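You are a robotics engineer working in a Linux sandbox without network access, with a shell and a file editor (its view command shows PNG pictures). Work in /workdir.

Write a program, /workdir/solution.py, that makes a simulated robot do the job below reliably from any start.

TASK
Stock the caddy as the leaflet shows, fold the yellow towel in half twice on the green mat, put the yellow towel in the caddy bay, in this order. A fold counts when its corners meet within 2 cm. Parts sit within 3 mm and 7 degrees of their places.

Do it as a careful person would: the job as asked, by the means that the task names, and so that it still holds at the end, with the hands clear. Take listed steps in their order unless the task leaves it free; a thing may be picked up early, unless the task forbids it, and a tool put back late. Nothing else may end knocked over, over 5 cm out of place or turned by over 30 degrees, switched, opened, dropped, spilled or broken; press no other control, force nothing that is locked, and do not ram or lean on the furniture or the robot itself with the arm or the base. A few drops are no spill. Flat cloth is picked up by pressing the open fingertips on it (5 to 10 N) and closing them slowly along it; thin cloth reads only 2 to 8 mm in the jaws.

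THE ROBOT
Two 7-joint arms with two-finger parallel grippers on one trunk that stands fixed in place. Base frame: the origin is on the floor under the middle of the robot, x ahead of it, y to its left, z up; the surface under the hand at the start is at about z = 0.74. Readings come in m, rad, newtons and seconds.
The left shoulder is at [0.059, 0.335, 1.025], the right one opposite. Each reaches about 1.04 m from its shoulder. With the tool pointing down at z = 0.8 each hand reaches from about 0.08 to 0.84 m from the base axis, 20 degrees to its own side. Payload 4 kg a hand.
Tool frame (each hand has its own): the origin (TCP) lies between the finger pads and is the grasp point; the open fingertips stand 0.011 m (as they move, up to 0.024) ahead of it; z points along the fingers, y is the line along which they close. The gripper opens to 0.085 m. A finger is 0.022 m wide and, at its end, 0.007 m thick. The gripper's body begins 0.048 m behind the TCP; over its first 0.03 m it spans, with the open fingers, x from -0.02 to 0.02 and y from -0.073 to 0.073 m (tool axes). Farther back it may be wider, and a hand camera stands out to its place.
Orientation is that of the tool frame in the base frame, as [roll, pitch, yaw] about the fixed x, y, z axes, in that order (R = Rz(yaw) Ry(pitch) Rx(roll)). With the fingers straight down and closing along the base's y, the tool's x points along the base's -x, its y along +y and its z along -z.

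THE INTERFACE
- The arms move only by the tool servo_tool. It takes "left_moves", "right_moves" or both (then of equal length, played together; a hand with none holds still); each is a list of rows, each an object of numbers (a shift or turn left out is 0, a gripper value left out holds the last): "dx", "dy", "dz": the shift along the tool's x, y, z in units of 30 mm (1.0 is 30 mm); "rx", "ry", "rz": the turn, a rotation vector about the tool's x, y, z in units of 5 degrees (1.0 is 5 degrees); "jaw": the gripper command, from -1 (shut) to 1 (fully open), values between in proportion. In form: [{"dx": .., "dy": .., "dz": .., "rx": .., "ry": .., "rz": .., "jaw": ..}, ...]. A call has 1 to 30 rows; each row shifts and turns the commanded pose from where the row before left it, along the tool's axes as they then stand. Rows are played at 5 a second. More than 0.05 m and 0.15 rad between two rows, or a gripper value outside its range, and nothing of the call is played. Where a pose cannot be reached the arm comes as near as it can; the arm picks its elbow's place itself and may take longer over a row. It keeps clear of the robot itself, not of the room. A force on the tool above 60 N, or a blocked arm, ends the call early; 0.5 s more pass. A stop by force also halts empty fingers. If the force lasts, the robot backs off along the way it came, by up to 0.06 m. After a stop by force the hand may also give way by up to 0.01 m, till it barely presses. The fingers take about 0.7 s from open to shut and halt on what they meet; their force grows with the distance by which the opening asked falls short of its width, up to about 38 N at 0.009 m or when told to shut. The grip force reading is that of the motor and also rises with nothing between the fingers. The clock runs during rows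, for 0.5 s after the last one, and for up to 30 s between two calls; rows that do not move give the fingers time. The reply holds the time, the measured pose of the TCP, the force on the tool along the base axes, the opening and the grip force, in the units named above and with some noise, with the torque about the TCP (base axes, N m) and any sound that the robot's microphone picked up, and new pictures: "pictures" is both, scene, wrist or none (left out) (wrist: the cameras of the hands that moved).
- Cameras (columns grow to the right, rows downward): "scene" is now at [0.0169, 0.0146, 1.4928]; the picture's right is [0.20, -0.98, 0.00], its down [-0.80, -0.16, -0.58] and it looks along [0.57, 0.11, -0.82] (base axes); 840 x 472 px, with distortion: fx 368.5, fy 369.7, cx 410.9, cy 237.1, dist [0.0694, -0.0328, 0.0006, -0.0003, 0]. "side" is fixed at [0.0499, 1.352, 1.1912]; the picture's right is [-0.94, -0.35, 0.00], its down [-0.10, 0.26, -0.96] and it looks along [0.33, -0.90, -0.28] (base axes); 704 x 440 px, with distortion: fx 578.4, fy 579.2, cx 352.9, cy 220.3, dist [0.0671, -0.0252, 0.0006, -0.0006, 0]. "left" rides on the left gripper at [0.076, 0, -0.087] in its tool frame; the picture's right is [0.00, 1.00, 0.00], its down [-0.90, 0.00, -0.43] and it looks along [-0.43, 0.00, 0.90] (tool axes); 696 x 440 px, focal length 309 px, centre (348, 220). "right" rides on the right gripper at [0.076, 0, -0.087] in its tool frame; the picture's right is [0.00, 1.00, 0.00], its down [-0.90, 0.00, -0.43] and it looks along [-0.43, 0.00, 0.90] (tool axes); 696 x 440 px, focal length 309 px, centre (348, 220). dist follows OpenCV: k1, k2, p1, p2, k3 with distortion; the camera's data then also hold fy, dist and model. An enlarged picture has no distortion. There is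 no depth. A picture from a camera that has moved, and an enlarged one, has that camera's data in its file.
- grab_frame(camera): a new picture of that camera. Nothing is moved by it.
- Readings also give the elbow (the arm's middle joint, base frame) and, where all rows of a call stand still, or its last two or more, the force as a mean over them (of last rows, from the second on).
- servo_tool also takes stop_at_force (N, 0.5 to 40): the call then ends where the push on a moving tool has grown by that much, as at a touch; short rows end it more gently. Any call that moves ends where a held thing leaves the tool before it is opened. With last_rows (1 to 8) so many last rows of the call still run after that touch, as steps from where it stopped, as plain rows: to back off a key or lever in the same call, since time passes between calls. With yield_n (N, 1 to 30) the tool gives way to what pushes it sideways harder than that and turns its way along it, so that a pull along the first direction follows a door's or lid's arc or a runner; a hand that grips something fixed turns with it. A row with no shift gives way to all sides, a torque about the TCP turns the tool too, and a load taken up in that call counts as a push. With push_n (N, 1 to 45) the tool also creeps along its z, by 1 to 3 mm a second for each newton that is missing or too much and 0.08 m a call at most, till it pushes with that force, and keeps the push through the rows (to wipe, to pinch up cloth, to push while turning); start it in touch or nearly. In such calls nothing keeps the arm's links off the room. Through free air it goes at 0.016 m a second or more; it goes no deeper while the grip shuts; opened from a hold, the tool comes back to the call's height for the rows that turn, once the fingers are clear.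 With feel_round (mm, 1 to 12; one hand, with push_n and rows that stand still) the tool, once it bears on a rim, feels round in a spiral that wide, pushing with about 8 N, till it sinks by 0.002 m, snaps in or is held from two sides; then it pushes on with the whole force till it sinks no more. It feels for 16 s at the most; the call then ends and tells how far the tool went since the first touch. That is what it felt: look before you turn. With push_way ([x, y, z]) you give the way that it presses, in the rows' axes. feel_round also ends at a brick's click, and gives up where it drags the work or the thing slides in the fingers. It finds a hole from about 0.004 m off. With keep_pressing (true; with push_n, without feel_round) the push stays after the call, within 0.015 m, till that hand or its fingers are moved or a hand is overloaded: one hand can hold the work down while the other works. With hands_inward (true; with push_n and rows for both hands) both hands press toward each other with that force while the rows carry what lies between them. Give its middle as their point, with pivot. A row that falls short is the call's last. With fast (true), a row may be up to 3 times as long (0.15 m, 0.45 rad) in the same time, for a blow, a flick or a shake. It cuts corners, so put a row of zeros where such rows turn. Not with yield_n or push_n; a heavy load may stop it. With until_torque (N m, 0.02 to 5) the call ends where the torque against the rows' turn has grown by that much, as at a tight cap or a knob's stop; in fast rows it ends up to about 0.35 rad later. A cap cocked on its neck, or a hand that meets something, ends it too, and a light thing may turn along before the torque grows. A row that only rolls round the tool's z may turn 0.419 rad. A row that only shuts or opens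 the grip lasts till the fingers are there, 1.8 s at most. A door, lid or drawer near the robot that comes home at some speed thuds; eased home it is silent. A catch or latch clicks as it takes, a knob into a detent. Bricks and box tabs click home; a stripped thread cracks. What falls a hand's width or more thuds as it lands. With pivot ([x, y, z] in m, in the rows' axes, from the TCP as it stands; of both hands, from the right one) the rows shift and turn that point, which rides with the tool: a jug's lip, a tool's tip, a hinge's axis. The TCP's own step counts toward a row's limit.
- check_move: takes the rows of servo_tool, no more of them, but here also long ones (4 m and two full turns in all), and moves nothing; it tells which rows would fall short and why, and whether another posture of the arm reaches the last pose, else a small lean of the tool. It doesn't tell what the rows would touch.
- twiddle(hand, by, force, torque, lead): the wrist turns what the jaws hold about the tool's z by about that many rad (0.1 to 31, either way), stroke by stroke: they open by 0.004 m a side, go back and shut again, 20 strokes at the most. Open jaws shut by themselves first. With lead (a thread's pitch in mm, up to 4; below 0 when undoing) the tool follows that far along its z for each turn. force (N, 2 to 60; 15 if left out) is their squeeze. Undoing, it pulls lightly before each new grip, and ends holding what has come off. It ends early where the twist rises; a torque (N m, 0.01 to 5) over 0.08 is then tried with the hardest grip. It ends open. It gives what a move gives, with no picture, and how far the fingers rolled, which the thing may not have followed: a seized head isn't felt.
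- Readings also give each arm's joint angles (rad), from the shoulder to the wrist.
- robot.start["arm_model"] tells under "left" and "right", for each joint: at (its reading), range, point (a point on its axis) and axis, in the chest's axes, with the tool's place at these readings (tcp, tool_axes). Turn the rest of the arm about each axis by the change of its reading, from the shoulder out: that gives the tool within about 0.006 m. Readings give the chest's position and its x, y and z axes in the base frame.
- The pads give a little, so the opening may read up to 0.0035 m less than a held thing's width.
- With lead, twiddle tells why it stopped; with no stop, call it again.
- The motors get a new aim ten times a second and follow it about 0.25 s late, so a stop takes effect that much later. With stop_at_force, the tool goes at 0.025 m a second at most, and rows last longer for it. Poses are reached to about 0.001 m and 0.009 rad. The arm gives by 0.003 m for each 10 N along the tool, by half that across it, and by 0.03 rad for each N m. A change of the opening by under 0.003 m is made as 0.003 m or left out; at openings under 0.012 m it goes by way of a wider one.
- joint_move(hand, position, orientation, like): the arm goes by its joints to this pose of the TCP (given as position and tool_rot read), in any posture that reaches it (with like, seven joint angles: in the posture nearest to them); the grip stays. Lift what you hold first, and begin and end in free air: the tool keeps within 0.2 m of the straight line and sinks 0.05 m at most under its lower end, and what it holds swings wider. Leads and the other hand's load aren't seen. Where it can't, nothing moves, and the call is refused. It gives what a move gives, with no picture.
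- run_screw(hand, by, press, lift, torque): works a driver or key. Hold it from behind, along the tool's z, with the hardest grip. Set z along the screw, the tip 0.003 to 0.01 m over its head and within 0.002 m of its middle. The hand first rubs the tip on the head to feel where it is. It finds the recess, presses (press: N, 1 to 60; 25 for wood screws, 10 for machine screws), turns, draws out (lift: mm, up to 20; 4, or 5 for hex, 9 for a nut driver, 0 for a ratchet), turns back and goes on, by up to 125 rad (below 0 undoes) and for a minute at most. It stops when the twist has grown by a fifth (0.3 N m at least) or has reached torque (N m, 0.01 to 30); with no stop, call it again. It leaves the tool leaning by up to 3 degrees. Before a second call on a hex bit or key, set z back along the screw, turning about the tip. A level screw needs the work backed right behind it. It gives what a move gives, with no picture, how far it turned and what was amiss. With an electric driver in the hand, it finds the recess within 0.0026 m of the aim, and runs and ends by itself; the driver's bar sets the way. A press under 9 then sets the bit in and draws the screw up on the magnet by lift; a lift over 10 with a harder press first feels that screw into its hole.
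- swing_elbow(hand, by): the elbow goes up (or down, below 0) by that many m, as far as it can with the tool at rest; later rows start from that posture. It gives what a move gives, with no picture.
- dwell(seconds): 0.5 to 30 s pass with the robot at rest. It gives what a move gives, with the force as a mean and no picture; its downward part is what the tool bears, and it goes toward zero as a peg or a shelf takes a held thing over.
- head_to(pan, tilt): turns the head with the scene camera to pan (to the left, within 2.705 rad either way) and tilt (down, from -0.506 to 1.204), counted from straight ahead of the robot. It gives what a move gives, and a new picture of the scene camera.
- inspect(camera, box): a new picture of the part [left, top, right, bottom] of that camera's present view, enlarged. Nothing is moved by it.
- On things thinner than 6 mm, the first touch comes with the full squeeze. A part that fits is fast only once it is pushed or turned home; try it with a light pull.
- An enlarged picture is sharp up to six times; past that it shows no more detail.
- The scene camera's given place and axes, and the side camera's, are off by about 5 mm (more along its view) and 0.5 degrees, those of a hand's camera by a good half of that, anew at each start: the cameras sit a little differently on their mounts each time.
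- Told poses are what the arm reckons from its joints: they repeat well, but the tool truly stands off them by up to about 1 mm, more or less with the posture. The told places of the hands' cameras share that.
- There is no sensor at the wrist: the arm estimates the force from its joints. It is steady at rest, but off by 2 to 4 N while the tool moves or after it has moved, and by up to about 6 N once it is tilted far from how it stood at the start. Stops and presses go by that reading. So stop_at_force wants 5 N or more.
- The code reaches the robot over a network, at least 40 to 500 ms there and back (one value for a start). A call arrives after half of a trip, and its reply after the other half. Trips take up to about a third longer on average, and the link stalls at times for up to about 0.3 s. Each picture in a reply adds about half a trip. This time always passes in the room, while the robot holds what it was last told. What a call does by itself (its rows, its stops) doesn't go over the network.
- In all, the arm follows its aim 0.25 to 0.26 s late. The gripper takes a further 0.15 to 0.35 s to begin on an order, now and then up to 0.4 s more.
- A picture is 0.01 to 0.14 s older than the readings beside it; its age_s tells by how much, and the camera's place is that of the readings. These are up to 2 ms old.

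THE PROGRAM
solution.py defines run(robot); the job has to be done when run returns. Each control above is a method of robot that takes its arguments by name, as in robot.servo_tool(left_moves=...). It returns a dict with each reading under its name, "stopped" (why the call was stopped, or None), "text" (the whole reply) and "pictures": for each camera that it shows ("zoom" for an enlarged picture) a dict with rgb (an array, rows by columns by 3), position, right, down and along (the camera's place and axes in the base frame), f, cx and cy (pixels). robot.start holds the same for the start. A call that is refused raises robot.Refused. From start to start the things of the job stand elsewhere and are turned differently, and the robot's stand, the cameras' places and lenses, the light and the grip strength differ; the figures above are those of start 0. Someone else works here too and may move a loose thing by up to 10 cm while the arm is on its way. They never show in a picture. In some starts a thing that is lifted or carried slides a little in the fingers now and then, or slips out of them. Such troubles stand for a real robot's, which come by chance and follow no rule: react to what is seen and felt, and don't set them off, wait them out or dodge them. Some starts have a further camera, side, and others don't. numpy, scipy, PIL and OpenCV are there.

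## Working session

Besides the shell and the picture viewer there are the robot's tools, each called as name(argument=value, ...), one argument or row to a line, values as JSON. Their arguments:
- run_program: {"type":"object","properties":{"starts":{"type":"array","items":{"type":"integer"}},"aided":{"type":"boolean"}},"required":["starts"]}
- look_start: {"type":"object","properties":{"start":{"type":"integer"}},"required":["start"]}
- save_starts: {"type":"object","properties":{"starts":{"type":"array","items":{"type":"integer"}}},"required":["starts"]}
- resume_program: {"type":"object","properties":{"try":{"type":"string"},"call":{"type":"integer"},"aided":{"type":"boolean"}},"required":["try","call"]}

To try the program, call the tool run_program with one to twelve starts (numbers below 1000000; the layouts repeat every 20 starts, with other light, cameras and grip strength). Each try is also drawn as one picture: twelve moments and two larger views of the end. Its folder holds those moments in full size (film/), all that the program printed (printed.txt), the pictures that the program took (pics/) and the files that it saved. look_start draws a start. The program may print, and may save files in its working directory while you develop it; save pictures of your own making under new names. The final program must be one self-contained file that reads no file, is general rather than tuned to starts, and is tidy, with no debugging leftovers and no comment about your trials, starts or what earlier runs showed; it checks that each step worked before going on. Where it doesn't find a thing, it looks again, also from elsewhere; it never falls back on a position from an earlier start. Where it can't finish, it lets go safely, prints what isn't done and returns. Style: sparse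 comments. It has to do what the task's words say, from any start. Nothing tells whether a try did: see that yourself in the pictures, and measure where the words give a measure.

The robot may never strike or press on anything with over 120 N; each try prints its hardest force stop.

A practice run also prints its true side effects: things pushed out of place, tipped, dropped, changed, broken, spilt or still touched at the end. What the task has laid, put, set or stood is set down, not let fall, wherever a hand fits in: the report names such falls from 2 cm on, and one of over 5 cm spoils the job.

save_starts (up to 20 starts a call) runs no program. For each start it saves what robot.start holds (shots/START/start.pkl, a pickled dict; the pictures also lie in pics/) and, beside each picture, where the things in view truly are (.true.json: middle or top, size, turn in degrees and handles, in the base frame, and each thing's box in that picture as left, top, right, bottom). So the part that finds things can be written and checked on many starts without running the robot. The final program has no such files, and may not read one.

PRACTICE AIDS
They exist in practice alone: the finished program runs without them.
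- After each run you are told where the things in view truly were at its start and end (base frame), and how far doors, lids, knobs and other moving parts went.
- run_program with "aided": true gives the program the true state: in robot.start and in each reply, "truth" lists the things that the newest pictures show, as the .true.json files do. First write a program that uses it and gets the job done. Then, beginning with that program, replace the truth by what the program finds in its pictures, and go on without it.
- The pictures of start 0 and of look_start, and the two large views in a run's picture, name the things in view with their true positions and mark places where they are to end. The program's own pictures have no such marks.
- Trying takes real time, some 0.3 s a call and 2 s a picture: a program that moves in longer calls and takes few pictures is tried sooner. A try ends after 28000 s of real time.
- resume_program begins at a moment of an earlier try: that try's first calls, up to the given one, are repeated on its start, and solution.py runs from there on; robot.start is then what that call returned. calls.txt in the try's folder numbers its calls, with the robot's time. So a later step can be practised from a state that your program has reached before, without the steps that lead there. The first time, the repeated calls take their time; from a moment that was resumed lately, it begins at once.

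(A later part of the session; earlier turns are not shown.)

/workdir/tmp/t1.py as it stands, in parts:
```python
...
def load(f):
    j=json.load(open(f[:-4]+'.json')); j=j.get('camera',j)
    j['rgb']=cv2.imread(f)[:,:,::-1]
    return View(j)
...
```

View /workdir/tmp/m.png

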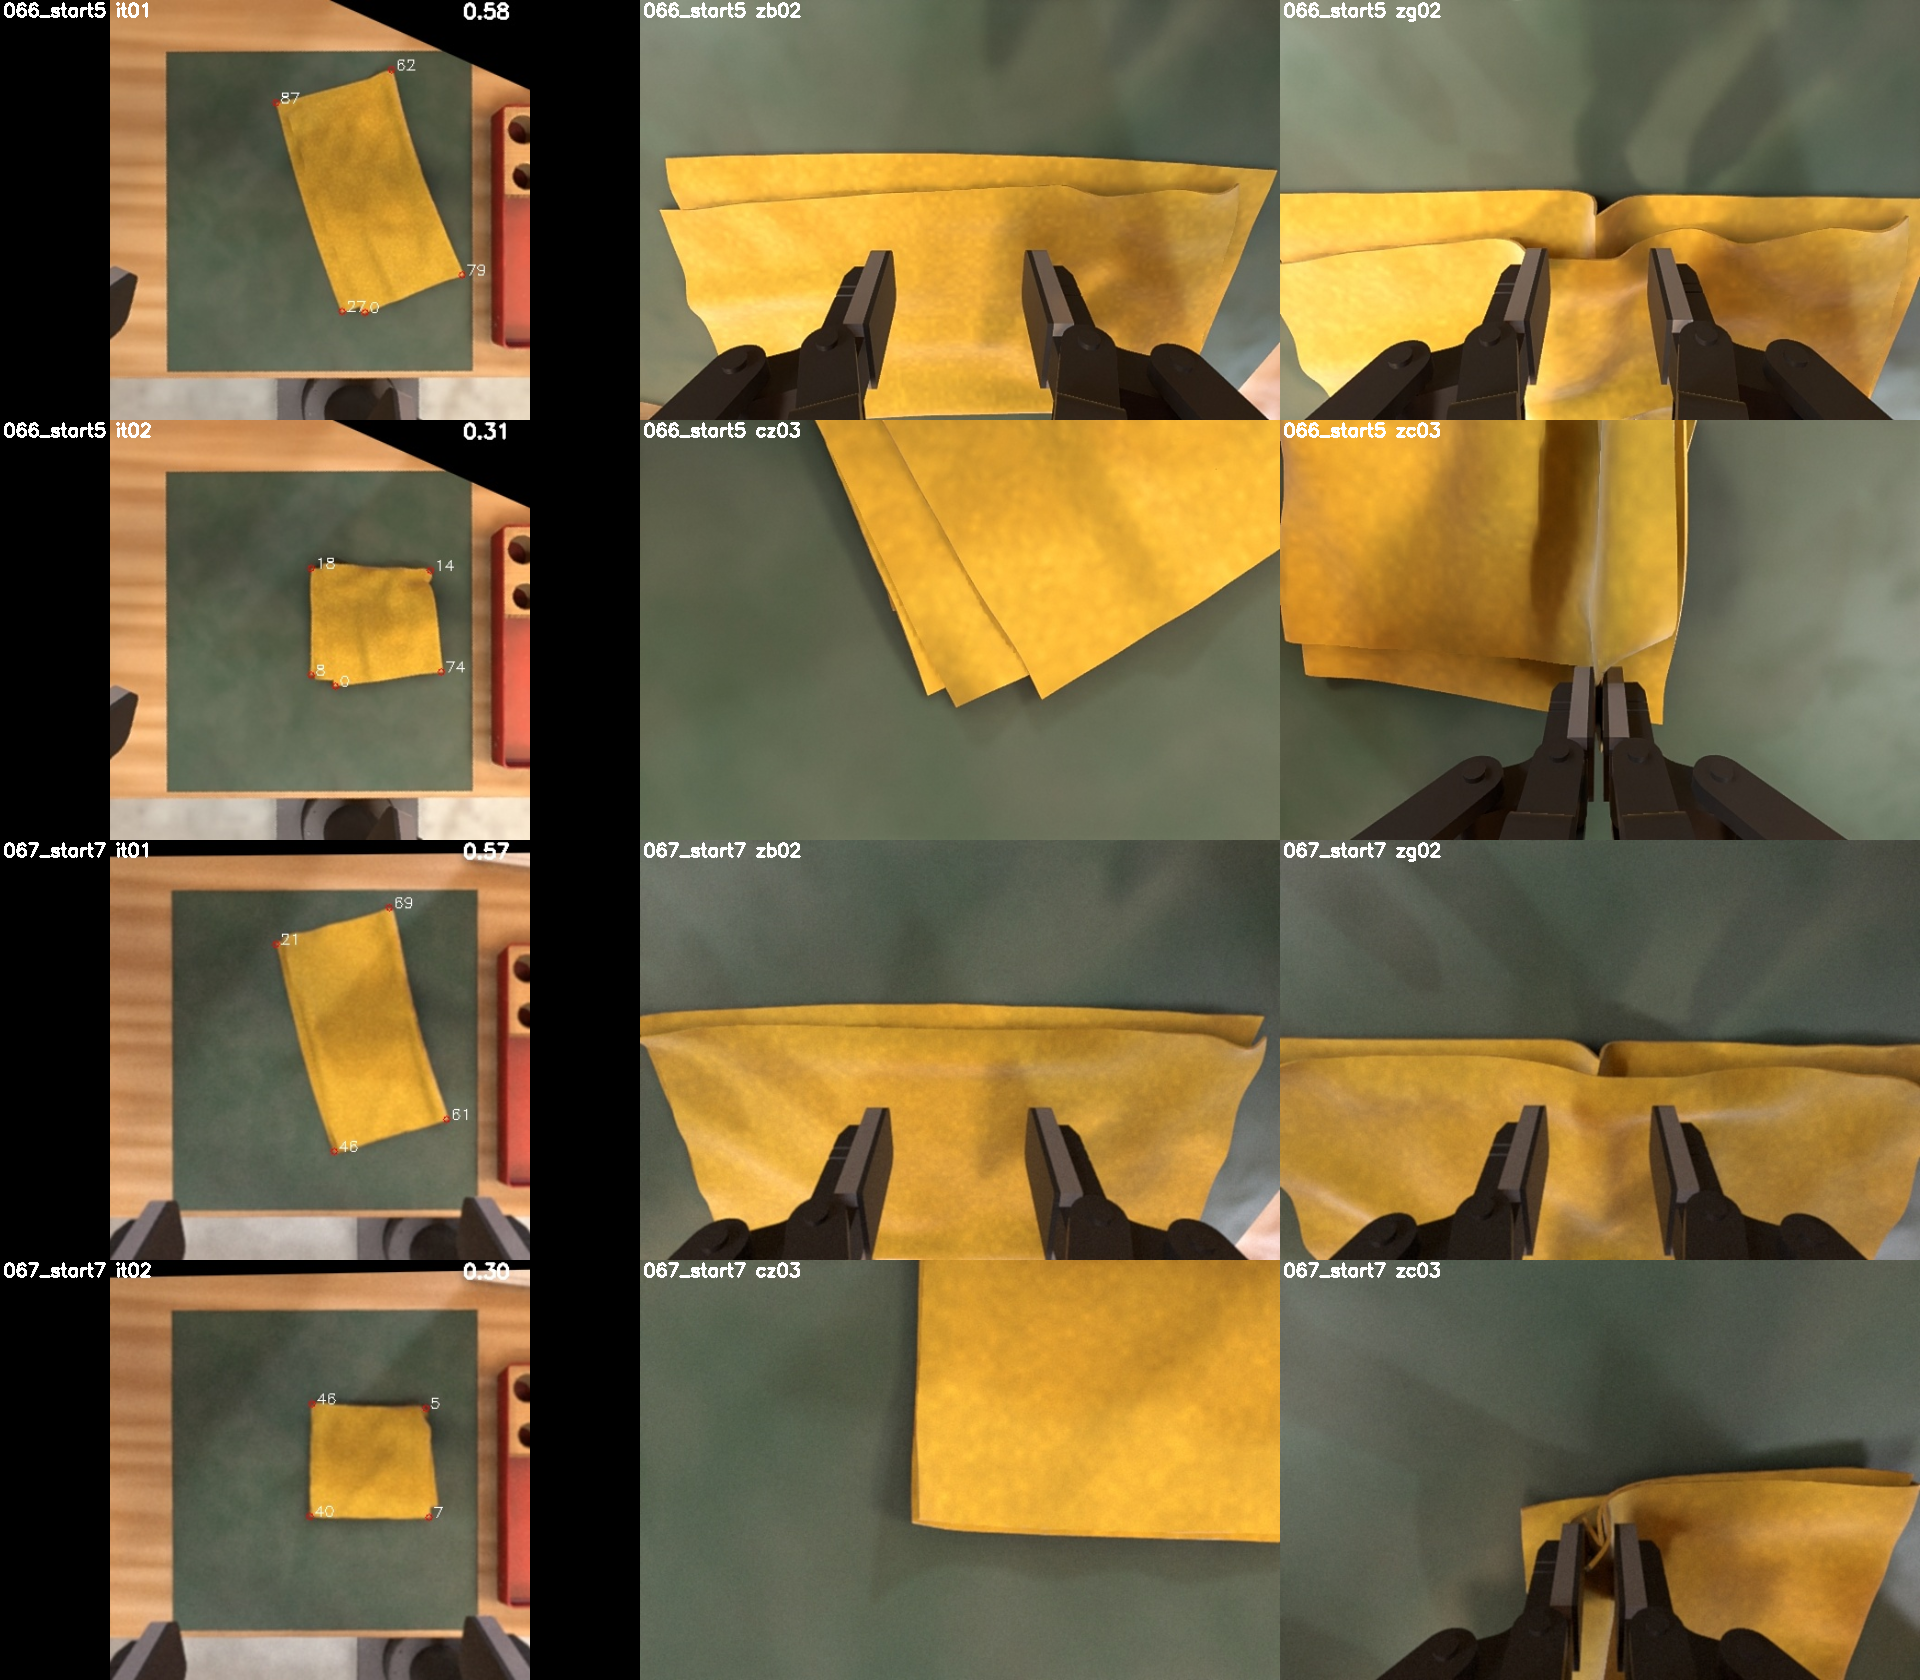

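```bash
cd /workdir && grep -E "LOST|>" runs/065_start1/log.txt | cut -c1-250 | tail -8; python3 - <<'EOF'
import json,glob
L=set()
for f in glob.glob('/workdir/shots/*/pics/*scene*.true.json'):
    d=json.load(open(f))
    things = d if isinstance(d,list) else d.get('things',d)
    for t in things:
        if t['name']=='tractor caddy': L.add((round(t['centre'][0],3),round(t['centre'][1],3)))
print(sorted(L))
EOF
```

```text
      > 81.7 stopped in row 2 (right hand): the force on the tool changed by as much as was asked
      > 147.6 stopped in row 2 (left hand): the force on the tool changed by as much as was asked
      > 190.0 stopped in row 1 (right hand): the force on the tool changed by as much as was asked
      > 249.4 stopped in row 2 (left hand): the force on the tool changed by as much as was asked
      > 274.6 stopped in row 3 (left hand): the held thing left the tool
      > 327.0 stopped in row 17 (left hand): the arm was blocked (arm near the other arm)
LOST True [0.0024, 0.002]
      > 466.7 stopped in row 3 (right hand): the held thing left the tool
[(0.425, -0.06), (0.475, -0.21), (0.475, -0.16), (0.475, -0.11), (0.475, -0.06), (0.475, -0.01), (0.525, -0.16), (0.525, -0.06), (0.575, -0.11), (0.575, -0.06), (0.575, -0.01), (0.625, -0.11)]
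```

```bash
cd /workdir; wc -l src/*.py exp/*.py; cat mk2.sh; cat src/base.py
```

```text
   263 src/base.py
    98 src/caddy.py
   154 src/cloth.py
   123 src/parts.py
    54 src/see.py
   222 src/shop.py
   500 src/towel.py
    78 exp/carry.py
   168 exp/dbg.py
    20 exp/e1.py
    14 exp/e10.py
    16 exp/e11.py
    87 exp/e12.py
    27 exp/e2.py
    30 exp/e3.py
    29 exp/e4.py
   153 exp/e5.py
    31 exp/e6.py
    40 exp/e7.py
    81 exp/e9.py
    46 exp/i1.py
    28 exp/i2.py
    29 exp/i3.py
    20 exp/i4.py
    33 exp/i5.py
    28 exp/p1.py
    20 exp/p2.py
    71 exp/prim.py
    29 exp/q1.py
    39 exp/q2.py
    23 exp/q3.py
    12 exp/r1.py
    21 exp/r2.py
    28 exp/r3.py
    24 exp/res.py
    34 exp/res2.py
    13 exp/s1.py
    22 exp/t10.py
    68 exp/t11.py
   119 exp/t5.py
   241 exp/t8.py
   150 exp/t9.py
    38 exp/u1.py
    45 exp/u2.py
    29 exp/u3.py
    35 exp/u4.py
    52 exp/u5.py
    25 exp/u6.py
    46 exp/u7.py
    42 exp/u8.py
     9 exp/u9.py
    23 exp/v1.py
    15 exp/v2.py
    52 exp/v3.py
    36 exp/v4.py
    61 exp/v5.py
    62 exp/v6.py
    61 exp/v7.py
     9 exp/v8.py
    24 exp/w1.py
    60 exp/w2.py
    57 exp/w3.py
  4067 total
cd /workdir; ./mk.sh src/base.py src/see.py src/caddy.py src/parts.py src/cloth.py src/shop.py src/towel.py exp/dbg.py "$@"
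import copy
import functools
import itertools

import cv2
import numpy as np
from scipy import ndimage
from scipy.optimize import least_squares
from scipy.spatial.transform import Rotation as Rot

HANDS = ("left", "right")
DOWN = np.diag([-1.0, 1.0, -1.0])
MAX_OPEN = 0.085
UP = np.array([0.0, 0.0, 1.0])
SHOULDER = {"left": np.array([0.059, 0.335, 1.025]), "right": np.array([0.059, -0.335, 1.025])}
ROLL_SIGN = {"left": -1, "right": 1}
UPPER_ARM, FOREARM, WRIST_TO_TCP = 0.421, 0.314, 0.31


def unit(v):
    v = np.asarray(v, float)
    return v / (np.linalg.norm(v) + 1e-12)


def norm(v):
    return float(np.linalg.norm(v))


def wrap(a):
    return (a + np.pi) % (2 * np.pi) - np.pi


def heading(a):
    return np.array([np.cos(a), np.sin(a)])


def bearing(v):
    return float(np.arctan2(v[1], v[0]))


def at(xy, z):
    return np.array([xy[0], xy[1], z], float)


def turn(axis, angle):
    return Rot.from_rotvec(unit(axis) * angle).as_matrix()


def down(yaw, lean=(0.0, 0.0)):
    """Fingers down, leaning toward the level vector lean by its length; at yaw 0 the camera is on the robot's side."""
    return Rot.from_rotvec([lean[1], -lean[0], 0.0]).as_matrix() @ turn(UP, yaw) @ DOWN


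def yaw_lean(R):
    lean = unit(R[:2, 2]) * np.arccos(np.clip(-R[2, 2], -1, 1))
    upright = Rot.from_rotvec([lean[1], -lean[0], 0.0]).as_matrix().T @ R
    return float(np.arctan2(-upright[0, 1], upright[1, 1])), lean


def outward(hand, p):
    return bearing(np.asarray(p)[:2] - SHOULDER[hand][:2])


def elbow_and_wrist(hand, p, R):
    wrist = p - WRIST_TO_TCP * R[:, 2]
    v = wrist - SHOULDER[hand]
    d = norm(v)
    slope = np.arcsin(v[2] / d) + np.arccos(np.clip((d * d + UPPER_ARM ** 2 - FOREARM ** 2) / (2 * d * UPPER_ARM), -1, 1))
    return SHOULDER[hand] + UPPER_ARM * at(unit(v[:2]) * np.cos(slope), np.sin(slope)), wrist


def in_reach(hand, p, R, margin=0.03):
    elbow, wrist = elbow_and_wrist(hand, p, R)
    return 0.27 < norm(wrist - SHOULDER[hand]) < UPPER_ARM + FOREARM - margin and unit(wrist - elbow) @ R[:, 2] > np.cos(1.9)


def arm_balls(hand, p, R):
    elbow, wrist = elbow_and_wrist(hand, p, R)
    return np.c_[np.r_[np.linspace(SHOULDER[hand], elbow, 6), np.linspace(elbow, wrist, 5)], np.linspace(0.1, 0.06, 11)]


def reaching(hand, p, yaw, lean=(0.0, 0.0)):
    """This orientation, leaning outward or inward by as much as it takes to reach p."""
    for extra in sorted(np.arange(-1.2, 1.2, 0.04), key=abs):
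        R = down(yaw, np.asarray(lean) + extra * heading(outward(hand, p)))
        if in_reach(hand, np.asarray(p, float), R):
            return R
    return down(yaw, lean)


def tip(w):
    """How far the fingertips stand ahead of the TCP at this opening."""
    return 0.011 + 0.055 * (np.sqrt(1 - ((w / 2 - 0.005) / 0.057) ** 2) - 0.753)


def hand_balls(p, R, w):
    """Fingers, gripper, cameras and wrist as rows of centre and radius; the fingers come first."""
    balls = [(0, s * (w / 2 + 0.004), z, 0.012) for z in (0.005, -0.012) for s in (-1, 1)]
    for s in (-1, 1):
        balls += [(0, s * (w / 2 + 0.008), -0.03, 0.017), (0, s * (w / 4 + 0.034), -0.06, 0.02), (0.055, s * 0.028, -0.152, 0.025)]
    balls += [(0, 0, -0.09, 0.04), (0, 0, -0.13, 0.042), (0, 0, -0.18, 0.042), (0, 0, -0.24, 0.055), (0, 0, -0.31, 0.07)]
    balls = np.array(balls + [(0.076, 0, -0.1, 0.02)])
    return np.c_[p + balls[:, :3] @ R.T, balls[:, 3]]


def gap_to_posts(balls, posts):
    """The least distance to upright cylinders given as rows of x, y, radius, top."""
    if not len(posts):
        return 1.0
    posts = np.asarray(posts, float)
    aside = np.linalg.norm(balls[:, None, :2] - posts[:, :2], axis=-1) - posts[:, 2]
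    above = balls[:, None, 2] - posts[:, 3]
    return float((np.hypot(np.maximum(aside, 0), np.maximum(above, 0)) - balls[:, None, 3]).min())


def gap_between(a, b):
    return float((np.linalg.norm(a[:, None, :3] - b[:, :3], axis=-1) - a[:, None, 3] - b[:, 3]).min())


def roll(hand, p, yaw):
    """The last joint's turn from its natural place; its stops lie near half a turn either way."""
    return wrap(yaw - outward(hand, p) - np.pi)


def unwound(hand, p, R):
    """A pose as position, yaw and lean, with the yaw counted so that the last joint never has to pass its stop."""
    yaw, lean = yaw_lean(R)
    return np.r_[p, outward(hand, p) + (yaw - outward(hand, p)) % (2 * np.pi), lean]


def eye_pose(hand, target, yaw, distance, ahead=0.03):
    """A pose within reach from which the hand's camera has the target in view."""
    for lean in sorted(np.arange(-0.8, 1.2, 0.04), key=abs):
        R = down(yaw, lean * heading(outward(hand, target)))
        p = target - R @ [ahead, 0, distance]
        if in_reach(hand, p, R):
            break
    return p, R


class View:
    """A picture with its camera."""

    def __init__(self, pic):
        self.rgb = np.ascontiguousarray(pic["rgb"])
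        self.pos = np.array(pic["position"], float)
        u, _, vt = np.linalg.svd(np.array([pic["right"], pic["down"], pic["along"]], float).T)
        self.R = u @ vt
        self.K = np.array([[pic["f"], 0, pic["cx"]], [0, pic.get("fy", pic["f"]), pic["cy"]], [0, 0, 1]], float)
        self.dist = np.array(pic.get("dist", np.zeros(5)), float)

    def corrected(self, error):
        view = copy.copy(self)
        view.pos, view.R = self.pos + self.R @ error[:3], self.R @ Rot.from_rotvec(error[3:]).as_matrix()
        return view

    def project(self, points):
        c = (np.asarray(points, float) - self.pos) @ self.R
        z = np.maximum(c[..., 2], 1e-3)
        x, y = c[..., 0] / z, c[..., 1] / z
        if self.dist.any():
            k1, k2, p1, p2, k3 = self.dist
            r2 = x * x + y * y
            q = np.minimum(r2, 2.5)
            s = 1 + q * (k1 + q * (k2 + q * k3))
            x, y = x * s + 2 * p1 * x * y + p2 * (r2 + 2 * x * x), y * s + p1 * (r2 + 2 * y * y) + 2 * p2 * x * y
        return np.stack([self.K[0, 0] * x + self.K[0, 2], self.K[1, 1] * y + self.K[1, 2]], -1)

    def rays(self, pixels):
        px = np.asarray(pixels, float)
        n = cv2.undistortPoints(px.reshape(-1, 1, 2), self.K, self.dist).reshape(-1, 2)
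        d = np.c_[n, np.ones(len(n))] @ self.R.T
        return (d / np.linalg.norm(d, axis=1, keepdims=True)).reshape(px.shape[:-1] + (3,))

    def on_level(self, pixels, z):
        d = self.rays(pixels)
        return self.pos + d * ((z - self.pos[2]) / d[..., 2:3])

    def sample(self, points, image=None):
        px = self.project(points).astype(np.float32)
        return cv2.remap(self.rgb if image is None else image, px[..., 0], px[..., 1], cv2.INTER_LINEAR)


class Body:
    """The robot with its last readings."""

    def __init__(self, robot):
        self.robot = robot
        self.state = {}
        self.note(robot.start)
        self.jaw = {h: 2 * min(self.width(h), MAX_OPEN) / MAX_OPEN - 1 for h in HANDS}

    def note(self, reply):
        self.state.update(reply)
        return reply

    def pos(self, hand):
        return np.array(self.state[hand + "_position"], float)

    def rot(self, hand):
        return Rot.from_euler("xyz", self.state[hand + "_tool_rot"]).as_matrix()

    def width(self, hand):
        return self.state[hand + "_gripper_width"]

    def force(self, hand):
        return np.array(self.state[hand + "_force"], float)

    def joints(self, hand):
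        return np.array(self.state[hand + "_joint angles"], float)

    def leaning(self, hand, p):
        """The pose at p with the hand turned as it is, as far as that is in reach."""
        return p, reaching(hand, p, *yaw_lean(self.rot(hand)))

    def rows(self, paths, speed=0.2, spin=0.7):
        """Rows through each hand's waypoints (position, orientation, opening); None keeps a value."""
        now = {}
        for h in paths:
            yaw, lean = yaw_lean(self.rot(h))
            by_joint = np.pi + ROLL_SIGN[h] * self.joints(h)[6] + outward(h, self.pos(h))
            now[h] = np.r_[self.pos(h), by_joint + wrap(yaw - by_joint), lean, self.jaw[h]]
        out = {h: [] for h in paths}
        for points in zip(*paths.values()):
            goal, n = {}, 1.0
            for h, point in zip(paths, points):
                p, R, w = (tuple(point) + (None, None))[:3]
                g = goal[h] = now[h].copy()
                if p is not None:
                    g[:3] = p
                if R is not None:
                    g[:6] = unwound(h, g[:3], R)
                if w is not None:
                    g[6] = np.clip(2 * w / MAX_OPEN - 1, -1, 1)
                d = g - now[h]
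                n = max(n, 5 * norm(d[:3]) / speed, 5 * (abs(d[3]) + norm(d[4:6])) / spin)
            for h in paths:
                line = np.linspace(now[h], goal[h], int(np.ceil(n - 1e-6)) + 1)
                for a, b in zip(line, line[1:]):
                    Ra, Rb = down(a[3], a[4:6]), down(b[3], b[4:6])
                    step = np.r_[Ra.T @ (b - a)[:3] / 0.03, Rot.from_matrix(Ra.T @ Rb).as_rotvec(degrees=True) / 5, b[6]]
                    out[h].append(dict(zip(("dx", "dy", "dz", "rx", "ry", "rz", "jaw"), map(float, step))))
            now = goal
        return out

    def play(self, rows, pictures=None, **options):
        n = len(next(iter(rows.values())))
        for i in range(0, n, 30):
            call = {h + "_moves": r[i:i + 30] for h, r in rows.items()}
            if pictures and i + 30 >= n:
                call["pictures"] = pictures
            reply = self.note(self.robot.servo_tool(**call, **options))
            for h, r in rows.items():
                self.jaw[h] = r[i:i + 30][-1]["jaw"]
            if reply["stopped"]:
                break
        return reply

    def go(self, paths, speed=0.2, spin=0.7, **options):
        return self.play(self.rows(paths, speed, spin), **options)

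    def move(self, hand, p=None, R=None, w=None, **options):
        return self.go({hand: [(p, R, w)]}, **options)
```

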